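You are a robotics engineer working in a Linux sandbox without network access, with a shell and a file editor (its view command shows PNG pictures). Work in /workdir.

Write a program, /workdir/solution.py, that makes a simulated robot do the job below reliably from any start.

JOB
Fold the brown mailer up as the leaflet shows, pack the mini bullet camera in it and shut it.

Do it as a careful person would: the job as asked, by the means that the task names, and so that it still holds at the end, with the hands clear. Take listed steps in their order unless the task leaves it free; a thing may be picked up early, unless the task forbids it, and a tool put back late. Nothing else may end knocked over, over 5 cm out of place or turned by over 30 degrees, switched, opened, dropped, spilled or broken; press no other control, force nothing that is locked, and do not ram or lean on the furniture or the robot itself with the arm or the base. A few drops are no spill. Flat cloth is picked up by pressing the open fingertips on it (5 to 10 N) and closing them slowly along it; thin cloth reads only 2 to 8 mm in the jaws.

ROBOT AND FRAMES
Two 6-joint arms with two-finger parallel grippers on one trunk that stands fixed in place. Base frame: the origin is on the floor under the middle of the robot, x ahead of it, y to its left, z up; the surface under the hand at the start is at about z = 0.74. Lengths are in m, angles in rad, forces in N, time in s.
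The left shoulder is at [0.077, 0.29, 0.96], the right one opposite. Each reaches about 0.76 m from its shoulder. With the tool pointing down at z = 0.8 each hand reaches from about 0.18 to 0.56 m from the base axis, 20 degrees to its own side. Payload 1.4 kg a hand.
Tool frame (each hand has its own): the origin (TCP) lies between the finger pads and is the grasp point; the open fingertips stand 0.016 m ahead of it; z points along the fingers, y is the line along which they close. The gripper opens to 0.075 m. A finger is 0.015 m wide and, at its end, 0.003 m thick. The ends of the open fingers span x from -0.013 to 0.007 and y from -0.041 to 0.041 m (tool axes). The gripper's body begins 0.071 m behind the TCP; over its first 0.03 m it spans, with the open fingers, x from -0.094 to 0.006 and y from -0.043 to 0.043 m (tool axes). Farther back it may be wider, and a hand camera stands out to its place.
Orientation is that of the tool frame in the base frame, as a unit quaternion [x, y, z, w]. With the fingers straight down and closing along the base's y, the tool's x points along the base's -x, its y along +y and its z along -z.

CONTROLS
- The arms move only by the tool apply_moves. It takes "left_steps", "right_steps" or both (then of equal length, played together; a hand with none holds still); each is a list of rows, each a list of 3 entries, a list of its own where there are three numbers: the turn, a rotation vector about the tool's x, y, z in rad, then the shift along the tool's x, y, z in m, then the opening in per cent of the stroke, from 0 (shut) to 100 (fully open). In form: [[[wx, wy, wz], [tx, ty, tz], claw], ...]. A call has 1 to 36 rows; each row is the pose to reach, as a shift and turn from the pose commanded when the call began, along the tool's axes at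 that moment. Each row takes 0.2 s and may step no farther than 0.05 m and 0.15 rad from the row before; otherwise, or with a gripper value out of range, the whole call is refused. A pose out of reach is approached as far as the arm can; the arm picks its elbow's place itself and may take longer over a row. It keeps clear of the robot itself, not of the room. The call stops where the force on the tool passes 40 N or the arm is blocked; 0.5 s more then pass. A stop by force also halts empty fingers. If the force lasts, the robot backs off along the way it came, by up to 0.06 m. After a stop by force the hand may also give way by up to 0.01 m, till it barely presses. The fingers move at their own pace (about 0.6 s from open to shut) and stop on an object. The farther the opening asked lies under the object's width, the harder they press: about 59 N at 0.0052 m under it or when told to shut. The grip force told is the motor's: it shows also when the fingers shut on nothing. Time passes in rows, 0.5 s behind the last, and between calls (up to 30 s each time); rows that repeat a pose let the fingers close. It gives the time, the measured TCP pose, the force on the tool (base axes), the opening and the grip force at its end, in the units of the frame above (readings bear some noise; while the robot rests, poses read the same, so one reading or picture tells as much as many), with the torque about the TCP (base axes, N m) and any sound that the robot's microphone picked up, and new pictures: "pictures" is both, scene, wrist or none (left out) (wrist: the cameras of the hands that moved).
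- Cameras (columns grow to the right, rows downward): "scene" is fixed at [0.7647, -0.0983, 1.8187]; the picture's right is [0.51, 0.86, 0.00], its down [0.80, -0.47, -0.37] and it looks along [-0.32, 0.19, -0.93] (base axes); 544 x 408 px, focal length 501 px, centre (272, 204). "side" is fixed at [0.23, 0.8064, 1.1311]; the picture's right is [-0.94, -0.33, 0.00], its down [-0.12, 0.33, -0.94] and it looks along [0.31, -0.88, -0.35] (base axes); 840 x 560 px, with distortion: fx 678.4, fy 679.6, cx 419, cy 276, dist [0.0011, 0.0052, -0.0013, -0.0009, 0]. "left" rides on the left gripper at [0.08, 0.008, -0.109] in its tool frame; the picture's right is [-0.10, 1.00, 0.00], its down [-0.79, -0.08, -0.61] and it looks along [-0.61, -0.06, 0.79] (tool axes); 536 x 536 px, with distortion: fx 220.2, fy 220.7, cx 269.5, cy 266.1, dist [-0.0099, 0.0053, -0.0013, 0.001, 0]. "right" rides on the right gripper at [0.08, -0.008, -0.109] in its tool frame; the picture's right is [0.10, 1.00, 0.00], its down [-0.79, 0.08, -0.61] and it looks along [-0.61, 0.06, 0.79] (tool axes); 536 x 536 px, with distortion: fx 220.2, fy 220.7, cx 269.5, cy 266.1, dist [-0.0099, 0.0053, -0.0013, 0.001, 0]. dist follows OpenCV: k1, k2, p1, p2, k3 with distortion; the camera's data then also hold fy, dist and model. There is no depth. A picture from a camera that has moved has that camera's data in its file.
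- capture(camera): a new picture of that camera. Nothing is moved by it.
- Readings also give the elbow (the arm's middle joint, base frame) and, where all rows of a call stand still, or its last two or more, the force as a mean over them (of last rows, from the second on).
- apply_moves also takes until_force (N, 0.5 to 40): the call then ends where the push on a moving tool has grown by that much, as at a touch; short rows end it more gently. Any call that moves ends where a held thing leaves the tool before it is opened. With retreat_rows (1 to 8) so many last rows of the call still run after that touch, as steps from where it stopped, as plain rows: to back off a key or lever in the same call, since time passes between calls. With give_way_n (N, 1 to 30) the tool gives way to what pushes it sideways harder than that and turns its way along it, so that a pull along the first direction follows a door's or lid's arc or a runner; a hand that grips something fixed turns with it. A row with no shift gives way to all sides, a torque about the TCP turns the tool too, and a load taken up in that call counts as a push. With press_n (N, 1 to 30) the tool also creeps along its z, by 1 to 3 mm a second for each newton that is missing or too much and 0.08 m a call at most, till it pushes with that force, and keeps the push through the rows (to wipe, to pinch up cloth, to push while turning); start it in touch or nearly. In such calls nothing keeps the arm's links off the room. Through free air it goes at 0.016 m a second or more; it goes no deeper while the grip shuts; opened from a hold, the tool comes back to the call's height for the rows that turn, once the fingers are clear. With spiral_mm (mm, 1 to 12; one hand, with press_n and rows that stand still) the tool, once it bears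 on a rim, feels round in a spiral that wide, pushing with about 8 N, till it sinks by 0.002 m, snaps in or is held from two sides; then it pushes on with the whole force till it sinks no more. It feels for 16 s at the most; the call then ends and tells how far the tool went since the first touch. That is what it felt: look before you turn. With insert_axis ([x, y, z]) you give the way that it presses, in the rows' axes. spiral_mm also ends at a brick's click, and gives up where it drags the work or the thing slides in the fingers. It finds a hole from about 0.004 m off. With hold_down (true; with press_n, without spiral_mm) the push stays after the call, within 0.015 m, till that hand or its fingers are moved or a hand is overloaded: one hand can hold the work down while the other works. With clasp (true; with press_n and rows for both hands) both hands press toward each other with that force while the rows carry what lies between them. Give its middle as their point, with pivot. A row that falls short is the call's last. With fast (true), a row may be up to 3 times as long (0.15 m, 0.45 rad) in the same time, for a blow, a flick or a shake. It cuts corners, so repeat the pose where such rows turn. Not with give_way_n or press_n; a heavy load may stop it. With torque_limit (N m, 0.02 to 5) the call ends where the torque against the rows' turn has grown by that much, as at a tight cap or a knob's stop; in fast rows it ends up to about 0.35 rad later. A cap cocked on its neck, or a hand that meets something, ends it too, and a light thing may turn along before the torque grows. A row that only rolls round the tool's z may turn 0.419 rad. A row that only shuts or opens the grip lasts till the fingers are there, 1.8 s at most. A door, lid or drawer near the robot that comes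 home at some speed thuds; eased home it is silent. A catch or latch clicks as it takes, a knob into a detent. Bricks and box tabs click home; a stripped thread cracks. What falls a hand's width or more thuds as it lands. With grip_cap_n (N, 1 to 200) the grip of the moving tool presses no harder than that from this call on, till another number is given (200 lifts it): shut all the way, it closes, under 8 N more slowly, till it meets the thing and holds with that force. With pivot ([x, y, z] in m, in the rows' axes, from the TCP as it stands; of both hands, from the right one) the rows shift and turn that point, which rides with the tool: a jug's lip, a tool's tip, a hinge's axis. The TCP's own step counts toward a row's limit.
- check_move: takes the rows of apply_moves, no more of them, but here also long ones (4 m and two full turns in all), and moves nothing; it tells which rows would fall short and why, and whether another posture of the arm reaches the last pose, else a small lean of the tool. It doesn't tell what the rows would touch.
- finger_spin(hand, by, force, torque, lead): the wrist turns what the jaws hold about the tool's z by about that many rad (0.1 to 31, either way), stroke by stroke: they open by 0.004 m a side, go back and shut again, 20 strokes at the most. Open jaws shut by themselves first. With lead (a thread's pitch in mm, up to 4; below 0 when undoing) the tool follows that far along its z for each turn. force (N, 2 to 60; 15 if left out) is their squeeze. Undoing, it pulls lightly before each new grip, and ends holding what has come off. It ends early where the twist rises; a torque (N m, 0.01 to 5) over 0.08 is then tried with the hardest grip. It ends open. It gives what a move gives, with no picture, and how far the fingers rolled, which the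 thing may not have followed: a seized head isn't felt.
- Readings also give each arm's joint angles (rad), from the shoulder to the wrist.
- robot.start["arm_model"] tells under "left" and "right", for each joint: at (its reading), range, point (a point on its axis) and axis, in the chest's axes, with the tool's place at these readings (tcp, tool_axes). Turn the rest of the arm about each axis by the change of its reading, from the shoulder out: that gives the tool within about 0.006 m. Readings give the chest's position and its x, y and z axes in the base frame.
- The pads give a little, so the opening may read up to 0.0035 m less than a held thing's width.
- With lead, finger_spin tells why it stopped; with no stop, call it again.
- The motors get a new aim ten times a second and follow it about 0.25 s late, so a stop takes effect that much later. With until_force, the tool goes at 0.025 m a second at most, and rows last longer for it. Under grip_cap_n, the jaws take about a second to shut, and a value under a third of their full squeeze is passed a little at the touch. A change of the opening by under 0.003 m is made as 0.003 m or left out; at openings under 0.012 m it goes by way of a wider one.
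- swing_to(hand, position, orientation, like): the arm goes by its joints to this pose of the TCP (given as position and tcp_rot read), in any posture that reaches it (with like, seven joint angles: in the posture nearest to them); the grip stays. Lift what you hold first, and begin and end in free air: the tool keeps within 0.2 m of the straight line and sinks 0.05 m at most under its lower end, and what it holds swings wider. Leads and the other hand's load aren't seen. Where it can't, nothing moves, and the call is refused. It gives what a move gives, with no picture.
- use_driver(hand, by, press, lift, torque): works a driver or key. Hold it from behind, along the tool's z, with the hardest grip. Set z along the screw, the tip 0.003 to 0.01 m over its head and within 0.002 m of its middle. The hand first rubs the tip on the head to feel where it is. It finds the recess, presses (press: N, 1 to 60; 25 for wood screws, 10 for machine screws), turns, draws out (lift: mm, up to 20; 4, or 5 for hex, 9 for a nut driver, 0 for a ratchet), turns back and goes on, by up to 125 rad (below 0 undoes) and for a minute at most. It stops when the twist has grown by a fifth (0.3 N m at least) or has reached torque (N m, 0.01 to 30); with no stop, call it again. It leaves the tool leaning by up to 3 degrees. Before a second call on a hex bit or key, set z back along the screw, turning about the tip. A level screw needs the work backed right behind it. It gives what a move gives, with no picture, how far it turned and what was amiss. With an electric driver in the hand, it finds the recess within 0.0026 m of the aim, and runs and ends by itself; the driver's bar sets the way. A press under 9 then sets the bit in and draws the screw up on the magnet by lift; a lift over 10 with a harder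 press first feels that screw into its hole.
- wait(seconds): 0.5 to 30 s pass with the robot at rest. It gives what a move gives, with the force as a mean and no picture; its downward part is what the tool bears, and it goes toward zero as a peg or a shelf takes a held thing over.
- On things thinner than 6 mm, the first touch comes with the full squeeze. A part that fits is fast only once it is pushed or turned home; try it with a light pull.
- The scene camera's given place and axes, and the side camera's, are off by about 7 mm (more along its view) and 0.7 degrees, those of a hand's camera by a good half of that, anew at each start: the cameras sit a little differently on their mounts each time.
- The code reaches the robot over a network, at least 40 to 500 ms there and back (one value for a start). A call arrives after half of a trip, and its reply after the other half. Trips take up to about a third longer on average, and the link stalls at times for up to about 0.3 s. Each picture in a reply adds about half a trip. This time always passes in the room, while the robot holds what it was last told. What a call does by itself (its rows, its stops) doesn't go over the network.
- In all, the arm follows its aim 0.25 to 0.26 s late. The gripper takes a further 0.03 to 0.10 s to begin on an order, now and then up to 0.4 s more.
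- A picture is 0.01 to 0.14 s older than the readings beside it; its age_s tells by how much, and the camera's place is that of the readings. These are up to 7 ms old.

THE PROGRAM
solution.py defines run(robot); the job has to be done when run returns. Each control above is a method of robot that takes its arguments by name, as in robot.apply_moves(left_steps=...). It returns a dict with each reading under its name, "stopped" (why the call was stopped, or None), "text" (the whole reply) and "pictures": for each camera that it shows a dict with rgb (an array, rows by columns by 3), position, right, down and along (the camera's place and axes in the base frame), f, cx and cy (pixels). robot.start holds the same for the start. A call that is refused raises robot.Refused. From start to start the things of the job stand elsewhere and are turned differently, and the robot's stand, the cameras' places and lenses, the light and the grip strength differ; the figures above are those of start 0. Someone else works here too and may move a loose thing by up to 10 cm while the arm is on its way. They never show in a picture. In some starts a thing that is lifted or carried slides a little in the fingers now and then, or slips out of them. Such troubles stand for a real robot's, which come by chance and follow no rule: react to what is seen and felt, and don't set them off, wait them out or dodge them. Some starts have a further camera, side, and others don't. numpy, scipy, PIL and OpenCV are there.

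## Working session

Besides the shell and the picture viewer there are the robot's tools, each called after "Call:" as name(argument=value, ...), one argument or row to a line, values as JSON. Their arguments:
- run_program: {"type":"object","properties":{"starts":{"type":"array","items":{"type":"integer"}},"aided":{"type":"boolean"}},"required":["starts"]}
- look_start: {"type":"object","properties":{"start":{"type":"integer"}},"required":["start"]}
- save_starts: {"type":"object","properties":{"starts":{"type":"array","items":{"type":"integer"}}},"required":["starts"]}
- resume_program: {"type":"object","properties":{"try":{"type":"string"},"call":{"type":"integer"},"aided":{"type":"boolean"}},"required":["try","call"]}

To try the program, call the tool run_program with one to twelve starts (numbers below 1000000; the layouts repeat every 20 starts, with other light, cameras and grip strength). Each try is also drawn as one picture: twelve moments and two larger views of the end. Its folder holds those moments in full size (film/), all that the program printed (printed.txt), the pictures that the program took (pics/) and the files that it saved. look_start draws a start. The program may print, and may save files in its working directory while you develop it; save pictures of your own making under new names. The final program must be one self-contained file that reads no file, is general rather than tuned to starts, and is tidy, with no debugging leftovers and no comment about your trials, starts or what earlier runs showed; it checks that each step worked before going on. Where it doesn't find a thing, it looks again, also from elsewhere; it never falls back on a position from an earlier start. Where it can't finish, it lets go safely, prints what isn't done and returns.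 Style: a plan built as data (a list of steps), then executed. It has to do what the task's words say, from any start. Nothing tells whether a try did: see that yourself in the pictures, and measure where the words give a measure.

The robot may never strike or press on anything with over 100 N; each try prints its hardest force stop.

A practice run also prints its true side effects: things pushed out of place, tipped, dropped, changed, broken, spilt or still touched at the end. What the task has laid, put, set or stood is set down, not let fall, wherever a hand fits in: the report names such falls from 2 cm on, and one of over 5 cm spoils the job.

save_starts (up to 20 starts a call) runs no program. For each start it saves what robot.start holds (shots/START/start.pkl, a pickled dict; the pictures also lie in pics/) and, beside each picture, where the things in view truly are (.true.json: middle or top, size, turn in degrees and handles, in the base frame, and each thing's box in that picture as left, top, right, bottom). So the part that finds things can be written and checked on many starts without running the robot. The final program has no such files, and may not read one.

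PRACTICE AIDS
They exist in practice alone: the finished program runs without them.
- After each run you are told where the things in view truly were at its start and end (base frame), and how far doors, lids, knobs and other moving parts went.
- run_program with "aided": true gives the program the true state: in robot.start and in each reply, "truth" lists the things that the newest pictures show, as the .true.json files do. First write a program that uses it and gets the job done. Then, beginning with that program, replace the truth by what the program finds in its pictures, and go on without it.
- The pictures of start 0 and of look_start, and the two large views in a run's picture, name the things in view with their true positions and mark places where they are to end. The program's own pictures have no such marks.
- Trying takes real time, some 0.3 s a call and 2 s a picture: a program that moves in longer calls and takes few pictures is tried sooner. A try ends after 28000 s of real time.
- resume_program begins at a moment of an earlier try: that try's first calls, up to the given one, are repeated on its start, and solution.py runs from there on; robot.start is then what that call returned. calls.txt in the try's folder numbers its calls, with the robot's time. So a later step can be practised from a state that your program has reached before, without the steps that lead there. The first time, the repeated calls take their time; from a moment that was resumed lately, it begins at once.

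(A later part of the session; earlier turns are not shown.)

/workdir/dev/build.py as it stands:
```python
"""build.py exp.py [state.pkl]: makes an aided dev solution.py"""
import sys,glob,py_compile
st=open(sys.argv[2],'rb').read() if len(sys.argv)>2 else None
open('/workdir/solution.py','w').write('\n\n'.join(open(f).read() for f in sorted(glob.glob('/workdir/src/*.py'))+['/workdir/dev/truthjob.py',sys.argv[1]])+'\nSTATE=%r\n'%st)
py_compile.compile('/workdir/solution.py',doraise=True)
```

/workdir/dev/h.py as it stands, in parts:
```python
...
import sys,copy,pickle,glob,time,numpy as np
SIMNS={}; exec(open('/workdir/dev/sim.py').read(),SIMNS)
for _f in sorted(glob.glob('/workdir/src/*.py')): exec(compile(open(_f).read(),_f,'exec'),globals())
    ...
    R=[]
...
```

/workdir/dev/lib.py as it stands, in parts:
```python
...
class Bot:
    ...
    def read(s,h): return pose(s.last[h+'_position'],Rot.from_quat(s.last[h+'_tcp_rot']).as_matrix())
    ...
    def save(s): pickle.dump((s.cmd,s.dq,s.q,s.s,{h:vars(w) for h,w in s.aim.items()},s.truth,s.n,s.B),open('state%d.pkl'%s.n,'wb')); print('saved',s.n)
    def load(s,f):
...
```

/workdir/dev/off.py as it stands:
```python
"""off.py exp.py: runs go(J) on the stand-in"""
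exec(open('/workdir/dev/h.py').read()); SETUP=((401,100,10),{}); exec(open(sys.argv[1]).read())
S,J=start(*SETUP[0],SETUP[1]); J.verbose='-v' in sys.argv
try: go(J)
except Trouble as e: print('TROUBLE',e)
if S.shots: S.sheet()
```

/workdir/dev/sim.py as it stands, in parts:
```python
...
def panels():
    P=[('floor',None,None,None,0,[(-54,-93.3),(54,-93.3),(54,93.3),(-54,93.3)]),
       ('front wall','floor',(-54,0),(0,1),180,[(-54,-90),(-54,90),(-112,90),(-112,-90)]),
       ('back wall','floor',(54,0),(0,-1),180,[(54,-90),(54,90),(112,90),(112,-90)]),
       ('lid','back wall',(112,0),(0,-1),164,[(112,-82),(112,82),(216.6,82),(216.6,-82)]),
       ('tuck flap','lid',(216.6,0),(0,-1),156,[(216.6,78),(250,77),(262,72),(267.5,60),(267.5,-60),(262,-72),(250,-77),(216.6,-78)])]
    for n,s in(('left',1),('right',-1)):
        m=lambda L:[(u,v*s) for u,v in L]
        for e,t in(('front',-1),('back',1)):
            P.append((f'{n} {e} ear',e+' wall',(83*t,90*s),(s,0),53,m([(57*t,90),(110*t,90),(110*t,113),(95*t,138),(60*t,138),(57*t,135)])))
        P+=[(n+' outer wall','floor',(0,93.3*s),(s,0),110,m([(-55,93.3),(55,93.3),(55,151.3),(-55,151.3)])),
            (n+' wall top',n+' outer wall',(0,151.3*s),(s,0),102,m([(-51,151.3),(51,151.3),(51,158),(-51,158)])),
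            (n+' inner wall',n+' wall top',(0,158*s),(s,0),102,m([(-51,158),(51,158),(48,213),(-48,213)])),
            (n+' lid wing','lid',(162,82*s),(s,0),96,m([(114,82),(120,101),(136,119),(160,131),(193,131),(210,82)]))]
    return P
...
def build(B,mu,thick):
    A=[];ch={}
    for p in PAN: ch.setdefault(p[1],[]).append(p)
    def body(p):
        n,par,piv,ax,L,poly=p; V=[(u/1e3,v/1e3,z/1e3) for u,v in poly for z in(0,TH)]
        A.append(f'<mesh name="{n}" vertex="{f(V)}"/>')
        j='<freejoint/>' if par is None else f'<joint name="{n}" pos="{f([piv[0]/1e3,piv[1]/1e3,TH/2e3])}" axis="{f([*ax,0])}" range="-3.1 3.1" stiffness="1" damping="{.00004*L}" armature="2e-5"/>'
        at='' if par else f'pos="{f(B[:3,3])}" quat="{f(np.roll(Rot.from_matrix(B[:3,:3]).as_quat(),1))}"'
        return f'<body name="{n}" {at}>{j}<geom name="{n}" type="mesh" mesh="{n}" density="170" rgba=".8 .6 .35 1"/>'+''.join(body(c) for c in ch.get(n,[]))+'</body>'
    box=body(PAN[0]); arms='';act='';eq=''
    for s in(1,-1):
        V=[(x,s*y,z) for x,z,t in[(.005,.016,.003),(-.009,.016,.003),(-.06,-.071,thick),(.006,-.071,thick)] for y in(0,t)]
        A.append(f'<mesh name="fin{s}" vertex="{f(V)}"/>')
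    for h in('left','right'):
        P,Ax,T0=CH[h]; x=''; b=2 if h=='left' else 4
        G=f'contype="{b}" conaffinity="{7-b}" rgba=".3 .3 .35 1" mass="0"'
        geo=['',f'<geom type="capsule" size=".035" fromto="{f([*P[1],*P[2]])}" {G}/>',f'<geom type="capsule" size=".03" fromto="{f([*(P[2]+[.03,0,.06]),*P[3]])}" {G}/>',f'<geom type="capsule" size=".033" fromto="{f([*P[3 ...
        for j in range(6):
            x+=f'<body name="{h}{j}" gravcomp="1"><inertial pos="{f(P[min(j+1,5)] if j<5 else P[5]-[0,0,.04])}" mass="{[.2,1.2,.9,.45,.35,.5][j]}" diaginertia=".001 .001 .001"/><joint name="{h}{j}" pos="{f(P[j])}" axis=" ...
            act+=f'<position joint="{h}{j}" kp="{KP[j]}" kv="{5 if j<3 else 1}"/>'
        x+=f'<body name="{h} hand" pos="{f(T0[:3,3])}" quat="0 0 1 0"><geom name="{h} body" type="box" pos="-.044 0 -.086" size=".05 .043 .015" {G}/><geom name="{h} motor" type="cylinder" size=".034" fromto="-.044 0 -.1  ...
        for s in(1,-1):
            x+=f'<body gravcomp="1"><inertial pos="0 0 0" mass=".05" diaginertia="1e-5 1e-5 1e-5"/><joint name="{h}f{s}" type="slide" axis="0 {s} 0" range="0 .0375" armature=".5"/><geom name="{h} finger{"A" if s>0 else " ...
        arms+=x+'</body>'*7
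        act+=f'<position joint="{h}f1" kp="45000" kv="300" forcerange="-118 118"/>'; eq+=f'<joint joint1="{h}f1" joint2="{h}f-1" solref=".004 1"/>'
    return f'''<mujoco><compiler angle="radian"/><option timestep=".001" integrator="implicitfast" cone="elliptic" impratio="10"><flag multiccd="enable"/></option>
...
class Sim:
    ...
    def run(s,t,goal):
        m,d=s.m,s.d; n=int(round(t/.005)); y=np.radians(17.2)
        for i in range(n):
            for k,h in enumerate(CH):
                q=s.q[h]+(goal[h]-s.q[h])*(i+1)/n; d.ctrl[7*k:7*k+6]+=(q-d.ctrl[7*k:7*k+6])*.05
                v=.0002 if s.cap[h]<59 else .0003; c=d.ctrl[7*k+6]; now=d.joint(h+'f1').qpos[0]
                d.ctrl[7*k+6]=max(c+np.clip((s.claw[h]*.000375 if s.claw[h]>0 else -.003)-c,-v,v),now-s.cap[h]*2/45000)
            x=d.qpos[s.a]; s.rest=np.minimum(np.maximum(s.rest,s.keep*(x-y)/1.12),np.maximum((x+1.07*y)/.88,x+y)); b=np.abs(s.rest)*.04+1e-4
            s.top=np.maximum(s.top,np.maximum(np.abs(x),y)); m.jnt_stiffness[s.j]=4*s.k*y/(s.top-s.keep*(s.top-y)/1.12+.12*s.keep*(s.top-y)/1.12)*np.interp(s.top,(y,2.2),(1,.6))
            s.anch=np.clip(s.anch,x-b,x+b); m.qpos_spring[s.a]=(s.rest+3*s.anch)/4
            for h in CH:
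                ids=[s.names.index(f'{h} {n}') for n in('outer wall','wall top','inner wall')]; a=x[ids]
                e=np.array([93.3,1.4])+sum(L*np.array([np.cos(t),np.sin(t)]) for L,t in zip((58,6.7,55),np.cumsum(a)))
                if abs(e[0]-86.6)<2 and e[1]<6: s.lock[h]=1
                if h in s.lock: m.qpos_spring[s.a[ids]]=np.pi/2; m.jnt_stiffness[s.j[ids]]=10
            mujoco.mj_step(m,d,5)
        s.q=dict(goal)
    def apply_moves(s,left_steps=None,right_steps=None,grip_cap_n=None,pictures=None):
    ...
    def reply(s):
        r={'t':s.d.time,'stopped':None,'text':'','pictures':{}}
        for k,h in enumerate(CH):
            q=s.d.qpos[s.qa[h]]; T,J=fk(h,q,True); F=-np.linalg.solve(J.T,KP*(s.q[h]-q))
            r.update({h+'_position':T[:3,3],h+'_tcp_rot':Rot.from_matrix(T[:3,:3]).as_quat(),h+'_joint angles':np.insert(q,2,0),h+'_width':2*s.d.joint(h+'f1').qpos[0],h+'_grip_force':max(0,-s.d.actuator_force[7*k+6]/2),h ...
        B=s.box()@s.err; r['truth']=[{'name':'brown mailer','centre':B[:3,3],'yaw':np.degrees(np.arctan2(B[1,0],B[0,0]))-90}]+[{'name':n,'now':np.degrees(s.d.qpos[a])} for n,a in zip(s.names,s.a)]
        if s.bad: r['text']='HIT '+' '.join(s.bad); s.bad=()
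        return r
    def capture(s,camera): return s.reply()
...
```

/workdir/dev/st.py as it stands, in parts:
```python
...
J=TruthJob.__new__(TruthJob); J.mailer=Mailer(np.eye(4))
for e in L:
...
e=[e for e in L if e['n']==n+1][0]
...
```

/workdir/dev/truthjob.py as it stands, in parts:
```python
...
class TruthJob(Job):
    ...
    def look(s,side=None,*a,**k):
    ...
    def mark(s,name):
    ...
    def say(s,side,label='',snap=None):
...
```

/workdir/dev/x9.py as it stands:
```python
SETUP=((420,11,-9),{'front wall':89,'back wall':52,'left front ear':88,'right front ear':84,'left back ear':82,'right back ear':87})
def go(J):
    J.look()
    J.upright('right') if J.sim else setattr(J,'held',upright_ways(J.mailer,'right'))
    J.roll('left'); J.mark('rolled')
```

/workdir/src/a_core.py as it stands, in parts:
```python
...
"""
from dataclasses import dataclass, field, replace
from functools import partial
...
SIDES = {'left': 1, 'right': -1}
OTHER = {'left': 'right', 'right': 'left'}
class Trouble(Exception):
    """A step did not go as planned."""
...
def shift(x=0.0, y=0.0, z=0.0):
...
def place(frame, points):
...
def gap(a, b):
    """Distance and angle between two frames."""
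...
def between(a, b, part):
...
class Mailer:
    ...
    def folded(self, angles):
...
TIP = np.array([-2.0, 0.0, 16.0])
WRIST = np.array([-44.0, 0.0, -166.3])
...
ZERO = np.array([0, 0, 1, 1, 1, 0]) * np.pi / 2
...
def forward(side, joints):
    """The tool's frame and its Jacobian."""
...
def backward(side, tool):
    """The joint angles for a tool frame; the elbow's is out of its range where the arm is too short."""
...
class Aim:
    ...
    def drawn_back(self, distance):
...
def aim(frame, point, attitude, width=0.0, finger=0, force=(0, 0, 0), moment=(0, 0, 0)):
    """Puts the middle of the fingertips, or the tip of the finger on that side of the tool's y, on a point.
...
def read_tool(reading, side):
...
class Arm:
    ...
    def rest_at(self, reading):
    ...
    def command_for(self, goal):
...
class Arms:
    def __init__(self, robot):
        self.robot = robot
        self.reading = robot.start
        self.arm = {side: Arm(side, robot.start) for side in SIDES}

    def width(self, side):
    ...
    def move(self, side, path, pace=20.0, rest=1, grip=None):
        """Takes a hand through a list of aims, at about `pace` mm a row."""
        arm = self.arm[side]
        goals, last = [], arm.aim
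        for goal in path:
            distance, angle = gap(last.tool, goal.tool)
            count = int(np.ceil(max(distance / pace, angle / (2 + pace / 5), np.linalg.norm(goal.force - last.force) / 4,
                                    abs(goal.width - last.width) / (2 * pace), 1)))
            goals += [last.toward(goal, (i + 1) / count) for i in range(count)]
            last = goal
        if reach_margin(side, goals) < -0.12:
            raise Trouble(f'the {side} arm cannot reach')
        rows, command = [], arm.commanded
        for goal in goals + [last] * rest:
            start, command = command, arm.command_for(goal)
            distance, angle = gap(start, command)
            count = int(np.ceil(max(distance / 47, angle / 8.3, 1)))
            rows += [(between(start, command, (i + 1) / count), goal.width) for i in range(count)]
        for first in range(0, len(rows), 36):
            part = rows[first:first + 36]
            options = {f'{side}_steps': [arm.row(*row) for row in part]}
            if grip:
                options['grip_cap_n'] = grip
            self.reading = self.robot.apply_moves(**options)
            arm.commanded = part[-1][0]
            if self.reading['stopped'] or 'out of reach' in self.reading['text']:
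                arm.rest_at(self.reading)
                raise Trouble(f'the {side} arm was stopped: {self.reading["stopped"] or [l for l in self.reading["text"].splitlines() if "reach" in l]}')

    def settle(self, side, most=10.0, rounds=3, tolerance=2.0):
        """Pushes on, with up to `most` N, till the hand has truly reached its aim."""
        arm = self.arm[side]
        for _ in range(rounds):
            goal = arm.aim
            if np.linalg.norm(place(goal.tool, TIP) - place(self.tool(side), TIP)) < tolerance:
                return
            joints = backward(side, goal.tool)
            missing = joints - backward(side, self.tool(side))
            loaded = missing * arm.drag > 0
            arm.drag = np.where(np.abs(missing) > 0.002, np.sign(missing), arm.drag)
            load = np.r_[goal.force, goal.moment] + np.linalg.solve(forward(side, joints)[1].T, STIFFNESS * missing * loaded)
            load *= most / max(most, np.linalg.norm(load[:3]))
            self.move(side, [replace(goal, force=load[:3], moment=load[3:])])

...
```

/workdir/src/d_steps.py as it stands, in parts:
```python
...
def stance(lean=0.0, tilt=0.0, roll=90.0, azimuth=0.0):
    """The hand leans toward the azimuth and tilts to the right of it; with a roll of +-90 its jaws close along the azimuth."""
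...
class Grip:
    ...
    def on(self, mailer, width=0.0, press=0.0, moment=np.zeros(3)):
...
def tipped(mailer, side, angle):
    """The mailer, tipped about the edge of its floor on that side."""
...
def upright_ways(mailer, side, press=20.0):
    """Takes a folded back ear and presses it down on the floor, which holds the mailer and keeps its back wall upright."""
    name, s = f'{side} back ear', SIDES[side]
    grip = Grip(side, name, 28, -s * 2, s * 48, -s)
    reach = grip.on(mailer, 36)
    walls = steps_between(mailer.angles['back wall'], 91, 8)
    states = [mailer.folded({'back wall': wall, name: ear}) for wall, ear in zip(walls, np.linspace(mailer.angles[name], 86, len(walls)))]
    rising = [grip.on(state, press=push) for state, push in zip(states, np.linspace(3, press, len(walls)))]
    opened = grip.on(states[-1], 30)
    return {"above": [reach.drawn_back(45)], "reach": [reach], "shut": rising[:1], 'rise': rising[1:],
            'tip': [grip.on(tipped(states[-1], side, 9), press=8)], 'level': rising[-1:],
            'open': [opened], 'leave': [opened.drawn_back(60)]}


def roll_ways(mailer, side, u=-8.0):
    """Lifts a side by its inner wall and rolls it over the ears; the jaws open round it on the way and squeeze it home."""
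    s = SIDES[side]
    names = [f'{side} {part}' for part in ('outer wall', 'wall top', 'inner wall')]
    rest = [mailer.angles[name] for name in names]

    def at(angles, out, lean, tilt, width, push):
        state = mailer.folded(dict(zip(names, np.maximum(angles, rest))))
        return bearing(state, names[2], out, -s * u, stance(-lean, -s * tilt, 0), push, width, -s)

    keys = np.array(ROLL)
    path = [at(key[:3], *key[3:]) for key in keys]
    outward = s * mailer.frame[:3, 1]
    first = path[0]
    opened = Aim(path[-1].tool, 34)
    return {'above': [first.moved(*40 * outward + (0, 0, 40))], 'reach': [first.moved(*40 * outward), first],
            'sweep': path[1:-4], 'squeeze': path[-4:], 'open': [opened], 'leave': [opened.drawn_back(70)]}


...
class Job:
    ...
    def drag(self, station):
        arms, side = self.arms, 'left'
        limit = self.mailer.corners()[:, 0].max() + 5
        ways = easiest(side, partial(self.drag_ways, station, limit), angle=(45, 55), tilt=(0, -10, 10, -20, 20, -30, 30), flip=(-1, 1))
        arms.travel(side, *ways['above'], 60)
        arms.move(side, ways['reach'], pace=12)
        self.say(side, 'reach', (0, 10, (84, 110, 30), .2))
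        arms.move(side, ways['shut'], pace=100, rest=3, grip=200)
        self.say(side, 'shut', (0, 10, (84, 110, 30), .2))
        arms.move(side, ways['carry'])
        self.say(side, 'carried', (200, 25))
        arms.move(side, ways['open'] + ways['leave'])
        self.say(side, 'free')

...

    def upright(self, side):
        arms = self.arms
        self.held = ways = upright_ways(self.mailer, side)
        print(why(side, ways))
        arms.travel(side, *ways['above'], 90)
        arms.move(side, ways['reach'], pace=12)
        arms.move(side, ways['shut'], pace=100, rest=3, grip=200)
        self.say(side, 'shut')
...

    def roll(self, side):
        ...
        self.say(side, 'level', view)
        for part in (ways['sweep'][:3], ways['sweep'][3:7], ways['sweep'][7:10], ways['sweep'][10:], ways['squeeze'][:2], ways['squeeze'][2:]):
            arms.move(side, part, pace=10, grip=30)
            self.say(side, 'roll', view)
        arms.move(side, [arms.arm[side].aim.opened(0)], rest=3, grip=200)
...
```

Call:
resume_program(
  try="046_start0",
  call=308,
  aided=true,
)

```text
start 0: the program ran to its end; ended at 380 s after 25 calls; force stops 0; side effects: none; picture: runs/047_start0/film.png
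truly, at the start (base frame, m): brown mailer middle [0.401, 0.1, 0.741], turned -80.0 degrees; mini bullet camera middle [0.537, -0.235, 0.761], turned 145.0 degrees; brown mailer inside top [0.405, 0.101, 0.743], turned -80.0 degrees; brown mailer front wall middle [0.319, 0.086, 0.741], turned to 0.0 degrees (shut 90.0, open 0.0); brown mailer left front ear middle [0.301, 0.199, 0.741], turned to -0.0 degrees (shut 90.0, open 0.0); brown mailer left outer wall middle [0.38, 0.221, 0.741], turned to -0.0 degrees (shut 90.0, open 0.0); brown mailer right front ear middle [0.339, -0.025, 0.741], turned to -0.0 degrees (shut 90.0, open 0.0); brown mailer left wall top middle [0.375, 0.253, 0.741], turned to 0.0 degrees (shut 90.0, open 0.0); brown mailer back wall middle [0.483, 0.114, 0.741], turned to -0.0 degrees (shut 90.0, open 0.0); brown mailer left inner wall middle [0.369, 0.284, 0.741], turned to 0.0 degrees (shut 90.0, open 0.0); brown mailer right outer wall middle [0.421, -0.02, 0.741], turned to -0.0 degrees (shut 90.0, open 0.0); brown mailer left back ear middle [0.462, 0.226, 0.741], turned to 0.0 degrees (shut 90.0, open 0.0); brown mailer right wall top middle [0.427, -0.052, 0.741], turned to 0.0 degrees (shut 90.0, open 0.0); brown mailer right back ear middle [0.5, 0.002, 0.741], turned to 0.0 degrees (shut 90.0, open 0.0); brown mailer right inner wall middle [0.432, -0.084, 0.741], turned to 0.0 degrees (shut 90.0, open 0.0); brown mailer lid middle [0.563, 0.128, 0.741], turned to -0.0 degrees (shut 90.0, open 0.0)
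truly, at the end (base frame, m): brown mailer middle [0.415, 0.015, 0.742], turned -97.0 degrees; mini bullet camera middle [0.537, -0.235, 0.761], turned 145.0 degrees; brown mailer inside top [0.419, 0.014, 0.743], turned -97.0 degrees; brown mailer left wall top middle [0.426, 0.104, 0.799], turned to 94.9 degrees (shut 90.0, open 0.0); brown mailer left front ear middle [0.395, 0.108, 0.77], turned to 89.5 degrees (shut 90.0, open 0.0); brown mailer left inner wall middle [0.426, 0.101, 0.77], turned to 85.5 degrees (shut 90.0, open 0.0); brown mailer left outer wall middle [0.427, 0.107, 0.771], turned to 89.6 degrees (shut 90.0, open 0.0); brown mailer front wall middle [0.36, 0.022, 0.77], turned to 87.8 degrees (shut 90.0, open 0.0); brown mailer lid middle [0.469, 0.007, 0.852], turned to -0.9 degrees (shut 90.0, open 0.0); brown mailer left lid wing middle [0.485, 0.109, 0.853], turned to -7.9 degrees (shut 90.0, open 0.0); brown mailer left back ear middle [0.456, 0.1, 0.769], turned to 89.5 degrees (shut 90.0, open 0.0); brown mailer back wall middle [0.468, 0.008, 0.771], turned to 90.0 degrees (shut 90.0, open 0.0); brown mailer tuck flap middle [0.47, 0.007, 0.93], turned to 0.1 degrees (shut 90.0, open 0.0); brown mailer right inner wall middle [0.391, -0.171, 0.742], turned to 0.2 degrees (shut 90.0, open 0.0); brown mailer right lid wing middle [0.456, -0.095, 0.853], turned to 0.2 degrees (shut 90.0, open 0.0); brown mailer right wall top middle [0.395, -0.139, 0.742], turned to 0.2 degrees (shut 90.0, open 0.0)
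truly, parts that move: brown mailer front wall turns from 90 (shut) to 0 (open) degrees: 0 at the start, 0 to 87.8 on the way, 87.8 at the end; brown mailer left front ear turns from 90 (shut) to 0 (open) degrees: -0 at the start, -0 to 89.5 on the way, 89.5 at the end; brown mailer left outer wall turns from 90 (shut) to 0 (open) degrees: -0 at the start, -0 to 89.8 on the way, 89.6 at the end; brown mailer right front ear turns from 90 (shut) to 0 (open) degrees: -0 at the start, -0 to 85.8 on the way, 85.8 at the end; brown mailer left wall top turns from 90 (shut) to 0 (open) degrees: 0 at the start, 0 to 95.3 on the way, 94.9 at the end; brown mailer back wall turns from 90 (shut) to 0 (open) degrees: -0 at the start, -0 to 91.5 on the way, 90 at the end; brown mailer left inner wall turns from 90 (shut) to 0 (open) degrees: 0 at the start, 0 to 108.4 on the way, 85.5 at the end; brown mailer right outer wall turns from 90 (shut) to 0 (open) degrees: -0 at the start, -0 to 0.8 on the way, 0.8 at the end
on -7.1 | tip -1 83 58 err 0 1 2 | F -1 2 10 w 0 g 22 | fw=86 bw=92 l=-1 lfe=90 low=90 lwt=71 liw=108 llw=-8 rfe=86 rbe=85 row=1 | box 421 9 -10
down | tip -4 85 55 err -4 3 -1 | F -5 3 20 w 0 g 22 | fw=86 bw=92 l=-1 lfe=90 low=90 lwt=72 liw=107 llw=-8 rfe=86 rbe=85 row=1 | box 421 9 -10
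down | tip -9 88 48 err -9 6 -8 | F -3 2 25 w 0 g 22 | fw=86 bw=92 l=-1 lfe=89 low=90 lwt=72 liw=106 llw=-8 rfe=86 rbe=85 row=1 | box 421 9 -10
   HEARD ['heard: click, click']
down | tip -11 89 45 err -11 7 -11 | F -1 -1 31 w 0 g 21 | fw=87 bw=90 l=-1 lfe=89 low=90 lwt=95 liw=85 llw=-8 rfe=86 rbe=85 row=1 | box 421 9 -10
free | tip -1 83 101 err -1 1 -2 | F -1 0 -2 w 0 g 21 | fw=88 bw=90 l=-1 lfe=90 low=90 lwt=95 liw=85 llw=-8 rfe=86 rbe=85 row=1 | box 421 9 -10
eye | tip -6 50 44 err 13 -5 16 | F 0 1 6 w 40 g 0 | fw=88 bw=90 l=-1 lfe=90 low=90 lwt=95 liw=86 llw=-8 rfe=86 rbe=85 row=1 | box 419 10 -9
```

```bash
cd /workdir
python - <<'E'
s=open('src/a_core.py').read()
a=s.index("        rows, command = [], arm.commanded"); b=s.index("    def settle(")
s=s[:a]+'''        goals += [last] * rest
        rows, command = [], arm.commanded
        for number, goal in enumerate(goals):
            start, command = command, arm.command_for(goal)
            distance, angle = gap(start, command)
            count = int(np.ceil(max(distance / 47, angle / 8.3, 1)))
            rows += [(between(start, command, (i + 1) / count), goal.width, number) for i in range(count)]
        for first in range(0, len(rows), 36):
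            part = rows[first:first + 36]
            options = {f'{side}_steps': [arm.row(command, width) for command, width, _ in part]}
            if grip:
                options['grip_cap_n'] = grip
            self.reading = self.robot.apply_moves(**options)
            arm.commanded = part[-1][0]
            self.clicks += self.reading['text'].count('click')
            stop = self.reading['stopped']
            if stop:
                self.take_up(side)
            if stop and 'left the tool' in stop:
                row = int(re.search(r'row (\\d+)', self.reading['text']).group(1))
                return self.move(side, goals[part[min(row, len(part)) - 1][2]:], pace=40, rest=0)
            if stop or 'out of reach' in self.reading['text']:
                arm.rest_at(self.reading)
                raise Trouble(f'the {side} arm was stopped: {stop or [l for l in self.reading["text"].splitlines() if "reach" in l]}')

    def take_up(self, side):
        """A stop leaves both hands where they are; the other one takes up its push again."""
        held = self.arm[OTHER[side]].aim
        for arm in self.arm.values():
            arm.rest_at(self.reading)
        if np.any(held.force):
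            self.move(OTHER[side], [held])

'''+s[b:]
s=s.replace("        self.reading = robot.start\n","        self.reading = robot.start\n        self.clicks = 0\n")
s=s.replace("from dataclasses","import re\nfrom dataclasses")
open('src/a_core.py','w').write(s)
s=open('src/d_steps.py').read()
s=s.replace("""'level': rising[-1:],
""","""'level': rising[-1:],
            'ease': [grip.on(states[-1].folded({'back wall': 85}), press=7)],
""")
s=s.replace("""        for part in (ways['sweep'][:3], ways['sweep'][3:7], ways['sweep'][7:10], ways['sweep'][10:], ways['squeeze'][:2], ways['squeeze'][2:]):
""","""        arms.move(side, ways['sweep'][:7], pace=10)
        arms.move(OTHER[side], self.held['ease'], pace=10)
        self.say(side, 'eased', view)
        for part in (ways['sweep'][7:10], ways['sweep'][10:], ways['squeeze'][:2], ways['squeeze'][2:]):
""")
s=s.replace("grip=30)\n            self.say(side, 'roll'","grip=200)\n            self.say(side, 'roll'")
open('src/d_steps.py','w').write(s)
s=open('dev/sim.py').read()
s=s.replace("[(-51,151.3),(51,151.3),(51,158),(-51,158)]","[(-51.4,151.3),(51.4,151.3),(51.4,158),(-51.4,158)]")
open('dev/sim.py','w').write(s)
E
python dev/off.py dev/x9.py | cut -c1-200; python dev/build.py dev/x9.py runs/037_start0/state_upright.pkl
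```

```text
above[0] j4+ 0.22 r168 | reach[0] j4+ 0.38 r123 | shut[0] j4+ 0.39 r123 | rise[0] j4+ 0.63 r43 | tip[0] j3+ 0.74 r37 | level[0] j3+ 0.83 r43 | ease[0] j3+ 0.98 r62 | open[0] j3+ 0.90 r43 | leave[0] j3
shut | tip 57 -91 39 err 0 0 -4 | F 3 1 4 w 2 g 59 | fw=89 bw=44 l=-1 lfe=88 lbe=82 rfe=84 rbe=87 | box 420 11 -9
upright | tip 27 -92 28 err 1 0 -4 | F 7 6 14 w 2 g 59 | fw=89 bw=92 lfe=88 lbe=82 low=-1 rfe=84 rbe=85 | box 421 12 -10
above[0] j4+ 0.45 r91 | reach[0] j4+ 0.55 r51 | sweep[0] j4+ 0.71 r69 | squeeze[0] j3+ 0.90 r57 | open[0] j3+ 0.95 r57 | leave[0] j3+ 0.86 r48
under | tip -23 196 16 err 0 -1 0 | F 8 4 -2 w -3 g 36 | fw=89 bw=91 lfe=88 lbe=82 rfe=84 rbe=81 row=8 | box 422 8 -14
level | tip -23 196 15 err 0 1 -1 | F 7 4 -2 w -3 g 35 | fw=89 bw=92 lfe=88 lbe=82 low=6 lwt=10 liw=9 rfe=84 rbe=82 | box 422 9 -14
eased | tip -15 81 100 err -1 -6 3 | F 5 2 0 w 10 g 0 | fw=89 bw=86 lfe=90 lbe=90 low=90 lwt=20 liw=8 rfe=84 rbe=82 | box 422 10 -14
roll | tip -11 75 62 err -3 -2 -1 | F 0 1 6 w 58 g 0 | fw=89 bw=87 lfe=89 lbe=89 low=90 lwt=68 liw=12 rfe=84 rbe=82 | box 422 10 -15
   !! HIT right body/right lid wing
roll | tip -18 75 39 err -1 4 -1 | F 0 1 7 w 50 g 0 | fw=90 bw=90 l=-4 lfe=90 lbe=89 low=89 lwt=97 liw=20 rfe=84 rbe=78 rlw=-1 | box 425 11 -17
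   !! HIT right body/right lid wing
roll | tip -18 80 26 err 3 5 3 | F -6 2 5 w 31 g 1 | fw=90 bw=90 l=-4 lfe=89 lbe=89 low=89 lwt=97 liw=53 rfe=84 rbe=78 rlw=-1 | box 425 11 -17
   !! HIT right body/right lid wing
roll | tip -20 92 20 err 1 7 3 | F -7 5 5 w 14 g 6 | fw=89 bw=90 l=-5 lfe=90 lbe=90 low=91 lwt=90 liw=90 rfe=84 rbe=78 rlw=-2 | box 423 11 -17
   !! HIT right body/right lid wing
squeezed | tip -20 90 20 err -2 -1 4 | F -6 4 6 w 9 g 59 | fw=89 bw=91 l=-4 lfe=90 lbe=90 low=91 lwt=91 liw=90 rfe=84 rbe=83 rlw=-2 | box 424 5 -13
   !! HIT right body/right lid wing
   !! HIT right body/right lid wing
free | tip -55 89 76 err 0 0 -0 | F 6 -1 -2 w 34 g 0 | fw=89 bw=91 l=-4 lfe=89 lbe=89 low=90 lwt=90 liw=90 rfe=84 rbe=83 rlw=-2 | box 424 6 -14
```

Call:
resume_program(
  try="037_start0",
  call=192,
  aided=true,
)

```text
start 0: the program ran to its end; ended at 301 s after 33 calls; force stops 0; side effects: none; picture: runs/048_start0/film.png
truly, at the start (base frame, m): brown mailer middle [0.401, 0.1, 0.741], turned -80.0 degrees; mini bullet camera middle [0.537, -0.235, 0.761], turned 145.0 degrees; brown mailer inside top [0.405, 0.101, 0.743], turned -80.0 degrees; brown mailer front wall middle [0.319, 0.086, 0.741], turned to 0.0 degrees (shut 90.0, open 0.0); brown mailer left front ear middle [0.301, 0.199, 0.741], turned to -0.0 degrees (shut 90.0, open 0.0); brown mailer left outer wall middle [0.38, 0.221, 0.741], turned to -0.0 degrees (shut 90.0, open 0.0); brown mailer right front ear middle [0.339, -0.025, 0.741], turned to -0.0 degrees (shut 90.0, open 0.0); brown mailer left wall top middle [0.375, 0.253, 0.741], turned to 0.0 degrees (shut 90.0, open 0.0); brown mailer back wall middle [0.483, 0.114, 0.741], turned to -0.0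 degrees (shut 90.0, open 0.0); brown mailer left inner wall middle [0.369, 0.284, 0.741], turned to 0.0 degrees (shut 90.0, open 0.0); brown mailer right outer wall middle [0.421, -0.02, 0.741], turned to -0.0 degrees (shut 90.0, open 0.0); brown mailer left back ear middle [0.462, 0.226, 0.741], turned to 0.0 degrees (shut 90.0, open 0.0); brown mailer right wall top middle [0.427, -0.052, 0.741], turned to 0.0 degrees (shut 90.0, open 0.0); brown mailer right back ear middle [0.5, 0.002, 0.741], turned to 0.0 degrees (shut 90.0, open 0.0); brown mailer right inner wall middle [0.432, -0.084, 0.741], turned to 0.0 degrees (shut 90.0, open 0.0); brown mailer lid middle [0.563, 0.128, 0.741], turned to -0.0 degrees (shut 90.0, open 0.0)
truly, at the end (base frame, m): brown mailer middle [0.415, 0.031, 0.741], turned -106.0 degrees; mini bullet camera middle [0.537, -0.235, 0.761], turned 145.0 degrees; brown mailer inside top [0.419, 0.03, 0.743], turned -106.0 degrees; brown mailer right lid wing middle [0.485, -0.096, 0.841], turned to 1.5 degrees (shut 90.0, open 0.0); brown mailer right back ear middle [0.447, -0.096, 0.766], turned to 0.3 degrees (shut 90.0, open 0.0); brown mailer back wall middle [0.479, 0.013, 0.768], turned to 63.6 degrees (shut 90.0, open 0.0); brown mailer lid middle [0.514, 0.002, 0.841], turned to 0.2 degrees (shut 90.0, open 0.0); brown mailer right outer wall middle [0.381, -0.086, 0.742], turned to 0.1 degrees (shut 90.0, open 0.0); brown mailer right wall top middle [0.372, -0.117, 0.742], turned to 0.0 degrees (shut 90.0, open 0.0); brown mailer left front ear middle [0.37, 0.163, 0.75], turned to 1.3 degrees (shut 90.0, open 0.0); brown mailer left outer wall middle [0.45, 0.149, 0.742], turned to 0.7 degrees (shut 90.0, open 0.0);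 brown mailer left back ear middle [0.503, 0.122, 0.77], turned to 20.0 degrees (shut 90.0, open 0.0); brown mailer tuck flap middle [0.547, -0.007, 0.91], turned to -1.4 degrees (shut 90.0, open 0.0); brown mailer right front ear middle [0.306, -0.055, 0.75], turned to 0.1 degrees (shut 90.0, open 0.0); brown mailer left lid wing middle [0.546, 0.101, 0.84], turned to -7.9 degrees (shut 90.0, open 0.0); brown mailer front wall middle [0.337, 0.054, 0.75], turned to 16.8 degrees (shut 90.0, open 0.0)
truly, parts that move: brown mailer front wall turns from 90 (shut) to 0 (open) degrees: 0 at the start, 0 to 40.5 on the way, 16.8 at the end; brown mailer left front ear turns from 90 (shut) to 0 (open) degrees: -0 at the start, -0 to 2.7 on the way, 1.3 at the end; brown mailer left outer wall turns from 90 (shut) to 0 (open) degrees: -0 at the start, -0.4 to 4.3 on the way, 0.7 at the end; brown mailer right front ear turns from 90 (shut) to 0 (open) degrees: -0 at the start, -0 to 0.1 on the way, 0.1 at the end; brown mailer left wall top turns from 90 (shut) to 0 (open) degrees: 0 at the start, -0.1 to 0.5 on the way, 0.4 at the end; brown mailer back wall turns from 90 (shut) to 0 (open) degrees: -0 at the start, -0 to 130.1 on the way, 63.6 at the end; brown mailer left inner wall turns from 90 (shut) to 0 (open) degrees: 0 at the start, -0.1 to 0 on the way, -0 at the end; brown mailer right outer wall turns from 90 (shut) to 0 (open) degrees: -0 at the start, -0 to 0.3 on the way, 0.1 at the end
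above[0] j4+ 0.20 r91 | reach[0] j4+ 0.30 r51 | sweep[0] j4+ 0.49 r69 | squeeze[1] j3+ 0.89 r57 | open[0] j3+ 0.90 r57 | leave[0] j3+ 0.80 r54
under | tip 20 177 44 err 28 -17 28 | F 4 1 -0 w 0 g 46 | fw=17 bw=64 lfe=1 lbe=20 llw=-8 rlw=2 | box 415 31 -16
level | tip 20 177 44 err 28 -17 28 | F 4 3 -0 w 0 g 46 | fw=17 bw=64 lfe=1 lbe=20 llw=-8 rlw=2 | box 415 31 -16
eased | tip 7 72 138 err 14 -14 41 | F 3 1 0 w 10 g 0 | fw=17 bw=64 tf=-1 lfe=1 lbe=20 llw=-8 rlw=2 | box 415 31 -16
roll | tip 16 63 98 err 17 -13 35 | F -2 0 1 w 59 g 0 | fw=17 bw=64 tf=-1 lfe=1 lbe=20 llw=-8 rlw=2 | box 415 31 -16
roll | tip 16 66 74 err 20 -8 35 | F -1 0 1 w 50 g 0 | fw=17 bw=64 tf=-1 lfe=1 lbe=20 llw=-8 rlw=2 | box 415 31 -16
roll | tip 16 73 60 err 23 -5 37 | F 0 1 1 w 31 g 0 | fw=17 bw=64 tf=-1 lfe=1 lbe=20 llw=-8 rlw=2 | box 415 31 -16
roll | tip 20 72 57 err 28 -16 40 | F -3 2 1 w 14 g 0 | fw=17 bw=64 tf=-1 lfe=1 lbe=20 llw=-8 rlw=2 | box 415 31 -16
squeezed | tip 20 71 57 err 28 -17 40 | F -2 1 0 w 0 g 41 | fw=17 bw=64 tf=-1 lfe=1 lbe=20 llw=-8 rlw=2 | box 415 31 -16
free | tip -21 79 114 err 25 -9 38 | F 2 0 -0 w 34 g 0 | fw=17 bw=64 tf=-1 lfe=1 lbe=20 llw=-8 rlw=2 | box 415 31 -16
MARK rolled call 225
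```

```bash
cd /workdir; ls runs/046_start0/film | tail -4; python - <<'E'
import pickle
L=pickle.load(open('runs/046_start0/log.pkl','rb'))
print(L[-1]['n'],len(L[-1]['a']['left_steps']),L[-1]['o']['text'][:420])
from PIL import Image
im=Image.open('runs/046_start0/film.png'); print(im.size)
w,h=im.size; im.crop((0,int(h*.55),w,h)).resize((w*2//3,int(h*.45*2/3))).save('dev/m.png')
E
```

```text
08_360s.png
09_360s.png
10_364s.png
11_364s.png
310 5 t: 364.2
left_position: [0.4446, 0.0448, 0.7971]
left_tcp_rot: [-0.637, 0.762, -0.094, 0.061]
left_contact_force: [-0.1, -0.6, -0.1]
left_ft_torque: [-0.01, -0.03, 0.0]
left_width: 0.0751
left_grip_force: 0.2
left_joint angles: [0.511, 0.663, 0.0, 1.728, 0.531, 1.616, 1.899]
left_elbow: [0.2188, 0.211, 1.168]
right_position: [0.3597, -0.2087, 0.8791]
right_tcp_rot: [0.05, 0.936, -0.021, 0.347]
right_contact_force: [0
(1280, 1000)
```

View /workdir/dev/m.png

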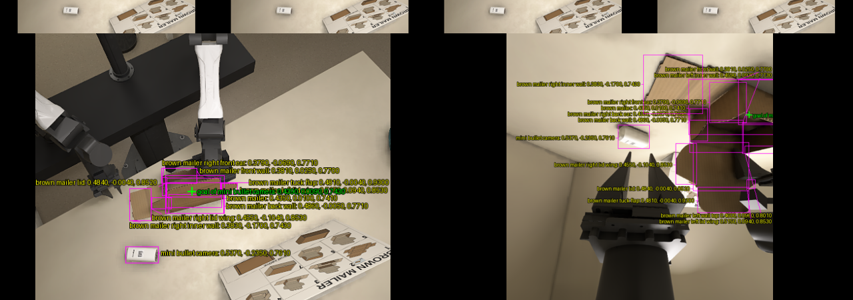

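```bash
cd /workdir && cat > dev/g2.py <<'E'
exec(open('/workdir/dev/h.py').read())
import json
O=[]
for run,n in (('047',None),('046',None)):
    L=pickle.load(open(glob.glob(f'runs/{run}_*/log.pkl')[0],'rb'))
    F=sorted(glob.glob(f'runs/{run}_*/pics/*_side.png')); caps=[e for e in L if e['k']=='capture' and e['a']['camera']=='side']
    f=F[-1]; e=caps[-1]; im=(255*(cv2.imread(f)/255.)**.6).astype('u1'); j=json.load(open(f[:-4]+'.json')); im=cv2.resize(im,None,fx=2,fy=2,interpolation=cv2.INTER_CUBIC)
    def pr(P):
        d=np.array(P)/1e3-j['position']; z=d@j['along']; return int(2*(j['cx']+j['f']*(d@j['right'])/z)),int(2*(j['cy']+j['f']*(d@j['down'])/z))
    T=read_tool(e['o'],'left'); q=backward('left',T); q4=q.copy(); q4[4:]=ZERO[4:]; T4=forward('left',q4)[0]@shift(*WRIST)
    for a,c in (((-100,0,0),(0,0,255)),((-50,0,0),(0,0,255)),((50,0,0),(0,255,255)),((0,0,-74),(0,255,0)),((0,0,50),(255,0,0))): cv2.line(im,pr(T4[:3,3]),pr(place(T4,a)),c,1); cv2.circle(im,pr(place(T4,a)),3,c)
    cv2.circle(im,pr(place(T,TIP)),3,(255,0,255)); u,v=pr(T4[:3,3]); O.append(cv2.getRectSubPix(im,(560,700),(u,v+130)))
cv2.imwrite('dev/m.png',np.hstack(O))
E
python dev/g2.py
```

```text
Traceback (most recent call last):
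  File "/workdir/dev/g2.py", line 10, in <module>
    T=read_tool(e['o'],'left'); q=backward('left',T); q4=q.copy(); q4[4:]=ZERO[4:]; T4=forward('left',q4)[0]@shift(*WRIST)
  File "/workdir/src/a_core.py", line 295, in read_tool
    return rigid(np.multiply(reading[f'{side}_position'], 1000), Rotation.from_quat(reading[f'{side}_tcp_rot']).as_matrix())
                             ~~~~~~~^^^^^^^^^^^^^^^^^^^^
KeyError: 'left_position'
```

View /workdir/dev/m.png

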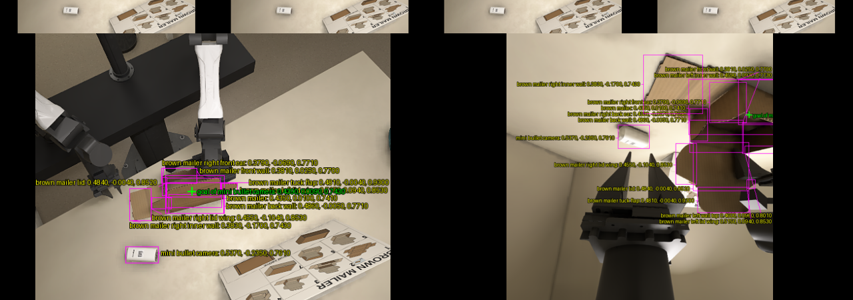

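```bash
cd /workdir && sed -i "s/e=caps\[-1\];/e=[x for x in L if x['n']<caps[-1]['n'] and x['k']=='apply_moves'][-1];/" dev/g2.py && python dev/g2.py
```

```text
(no output)
```

View /workdir/dev/m.png

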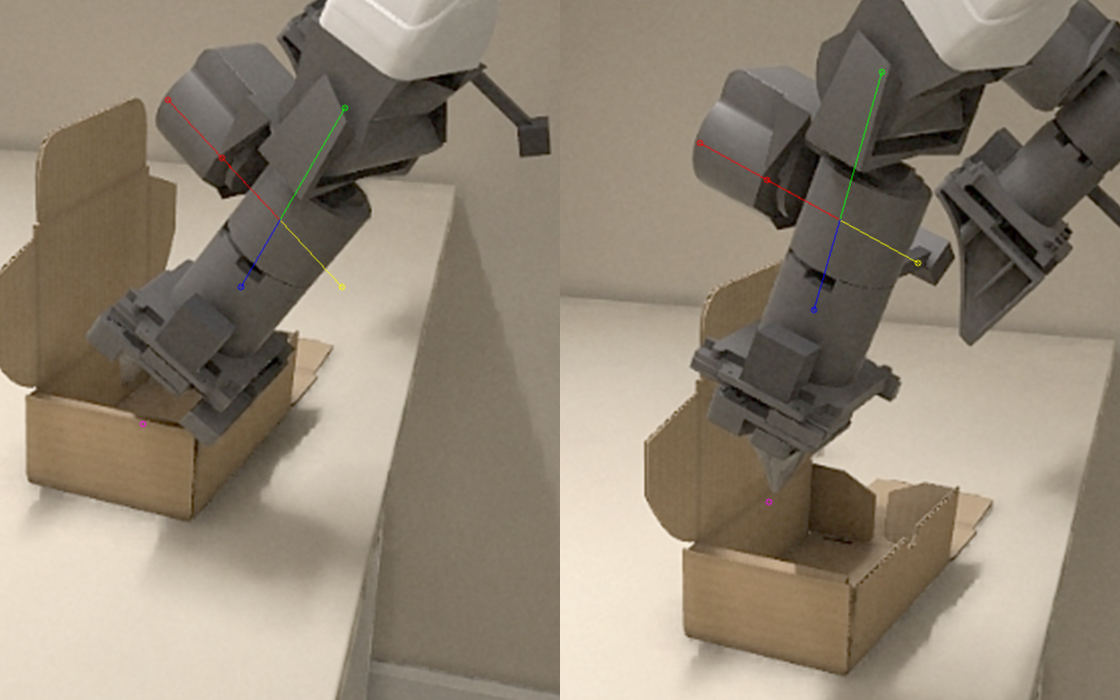

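```bash
cd /workdir
python - <<'E'
s=open('dev/sim.py').read()
s=s.replace("""fromto="{f([*P[3],*(P[4]-[.02,0,0])])}" {G}/>','','']""","""fromto="{f([*P[3],*(P[4]-[.02,0,0])])}" {G}/><geom name="{h} wristmotor" type="cylinder" size=".034" fromto="{f([*(P[5]*[1,1,0]+[.035,0,P[4][2]]),*(P[5]*[1,1,0]+[.102,0,P[4][2]])])}" {G}/>','','']""")
s=s.replace("""<geom name="{h} motor" type""","""<geom name="{h} body2" type="box" pos="-.044 0 -.095" size=".025 .055 .008" {G}/><geom name="{h} motor" type""")
s=s.replace("if abs(e[0]-86.6)<2 and e[1]<6: s.lock[h]=1","if abs(e[0]-86.6)<2 and e[1]<6 and h not in s.lock: s.lock[h]=1; s.heard='heard: click, click '")
s=s.replace("if s.bad: r['text']='HIT '+' '.join(s.bad); s.bad=()","if s.bad: r['text']='HIT '+' '.join(s.bad); s.bad=()\n        r['text']=s.heard+r['text']; s.heard=''")
s=s.replace("    bad=()\n","    bad=(); heard=''\n")
open('dev/sim.py','w').write(s)
s=open('src/d_steps.py').read()
s=s.replace("def roll_ways(",'''def steady_ways(mailer, side, press=10.0):
    """Takes the mailer by a finished side."""
    s = SIDES[side]

    def at(state, width=0.0, push=0.0):
        return aim(state.frame, (-4, s * 90, 22), stance(-32, 0, 0), width, force=(0, 0, -push))

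    reach = at(mailer, 40)
    return {'above': [reach.drawn_back(65)], 'reach': [reach], 'shut': [at(mailer)], 'rise': [at(mailer, push=press)],
            'tip': [at(tipped(mailer, side, 9), push=press / 2)], 'level': [at(mailer, push=press)], 'ease': [at(mailer, push=press)],
            'open': [at(mailer), reach], 'leave': [reach.drawn_back(70)]}


def roll_ways(''')
s=s.replace("""    def upright(self, side):
        arms = self.arms
        self.held = ways = upright_ways(self.mailer, side)""","""    def upright(self, side, make=upright_ways):
        arms = self.arms
        self.held = ways = make(self.mailer, side)""")
open('src/d_steps.py','w').write(s)
E
cat > dev/x13.py <<'E'
SETUP=((420,11,-9),{'front wall':88,'back wall':90,'left front ear':89,'right front ear':84,'left back ear':89,'right back ear':85,'left outer wall':90,'left wall top':90,'left inner wall':90})
def go(J):
    J.look()
    J.upright('left',steady_ways)
    J.roll('right'); J.mark('both')
E
python dev/off.py dev/x13.py | cut -c1-230; grep -n "" runs/047_start0/calls.txt | tail -9; python dev/st.py 047 326
```

```text
above[0] j3+ 0.88 r52 | reach[0] j3+ 0.96 r62 | shut[0] j3+ 0.96 r62 | rise[0] j3+ 0.92 r62 | tip[0] j3+ 0.87 r58 | level[0] j3+ 0.92 r62 | ease[0] j3+ 0.92 r62 | open[0] j3+ 0.96 r62 | leave[0] j3+ 0.87 r49
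shut | tip -4 90 22 err 0 0 0 | F -6 2 3 w 9 g 59 | fw=88 bw=90 lfe=89 lbe=89 low=90 lwt=90 liw=90 rfe=84 rbe=85 | box 420 11 -9
upright | tip -4 90 22 err 1 0 -0 | F -5 2 13 w 9 g 59 | fw=88 bw=90 lfe=89 lbe=89 low=90 lwt=90 liw=90 rfe=84 rbe=85 | box 420 10 -9
above[0] j5- 0.81 r69 | reach[0] j5- 0.81 r51 | sweep[7] j3+ 0.71 r57 | squeeze[0] j3+ 0.87 r54 | open[0] j3+ 1.00 r54 | leave[0] j3+ 0.98 r17
under | tip -9 -195 17 err 1 0 1 | F 6 -2 -2 w -3 g 36 | fw=88 bw=90 lfe=89 lbe=89 low=90 lwt=90 liw=90 rfe=84 rbe=85 | box 420 11 -9
level | tip -9 -195 16 err 1 -1 -0 | F 5 -1 -2 w -3 g 35 | fw=89 bw=90 lfe=90 lbe=90 low=90 lwt=90 liw=90 rfe=84 rbe=85 row=9 rwt=6 riw=5 | box 420 10 -9
eased | tip -6 -85 97 err 0 1 0 | F 1 -3 5 w 10 g 0 | fw=89 bw=90 lfe=90 lbe=90 low=90 lwt=90 liw=90 rfe=90 rbe=90 row=91 rwt=13 riw=11 | box 419 10 -9
roll | tip -1 -79 60 err -2 -3 -3 | F -4 -6 5 w 58 g 0 | fw=89 bw=90 lfe=90 lbe=90 low=90 lwt=90 liw=90 rfe=90 rbe=90 row=90 rwt=70 riw=12 | box 418 11 -10
roll | tip -3 -77 39 err -1 -3 -1 | F -4 -5 5 w 50 g 0 | fw=90 bw=90 lfe=90 lbe=90 low=90 lwt=90 liw=90 rfe=90 rbe=90 row=90 rwt=99 riw=19 | box 418 11 -10
roll | tip -3 -81 25 err 2 -2 2 | F -3 -5 4 w 31 g 1 | fw=90 bw=90 lfe=90 lbe=90 low=90 lwt=90 liw=90 rfe=89 rbe=89 row=89 rwt=98 riw=53 | box 418 11 -10
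roll | tip -3 -88 20 err 3 0 3 | F -3 -7 4 w 14 g 2 | fw=90 bw=90 lfe=90 lbe=90 low=90 lwt=90 liw=90 rfe=89 rbe=89 row=90 rwt=98 riw=76 | box 418 11 -10
   !! heard: click, click 
squeezed | tip -4 -90 20 err 3 -2 3 | F -3 -6 4 w 9 g 59 | fw=89 bw=90 lfe=90 lbe=90 low=90 lwt=90 liw=90 rfe=90 rbe=90 row=90 rwt=90 riw=90 | box 418 11 -10
free | tip -43 -88 76 err 0 0 0 | F 4 5 -1 w 34 g 0 | fw=89 bw=90 lfe=90 lbe=90 low=90 lwt=90 liw=90 rfe=89 rbe=89 row=90 rwt=90 riw=90 | box 418 11 -9
325:325 371.9 s capture
326:326 375.2 s apply_moves
327:327 375.3 s capture
328:328 375.5 s capture
329:329 377.6 s apply_moves
330:330 377.8 s capture
331:331 377.9 s capture
332:332 378.1 s capture
333:333 379.7 s apply_moves
capture {'f': 0, 'fw': 88, 'bw': 90, 'l': -1, 'tf': 0, 'lfe': 90, 'lbe': 0, 'low': 90, 'lwt': 95, 'liw': 85, 'llw': -8, 'rfe': 86, 'rbe': 0, 'row': 0, 'rwt': 0, 'riw': 0, 'rlw': 0}
```

```bash
cd /workdir && python dev/build.py dev/x13.py dev/state.pkl
```

```text
(no output)
```

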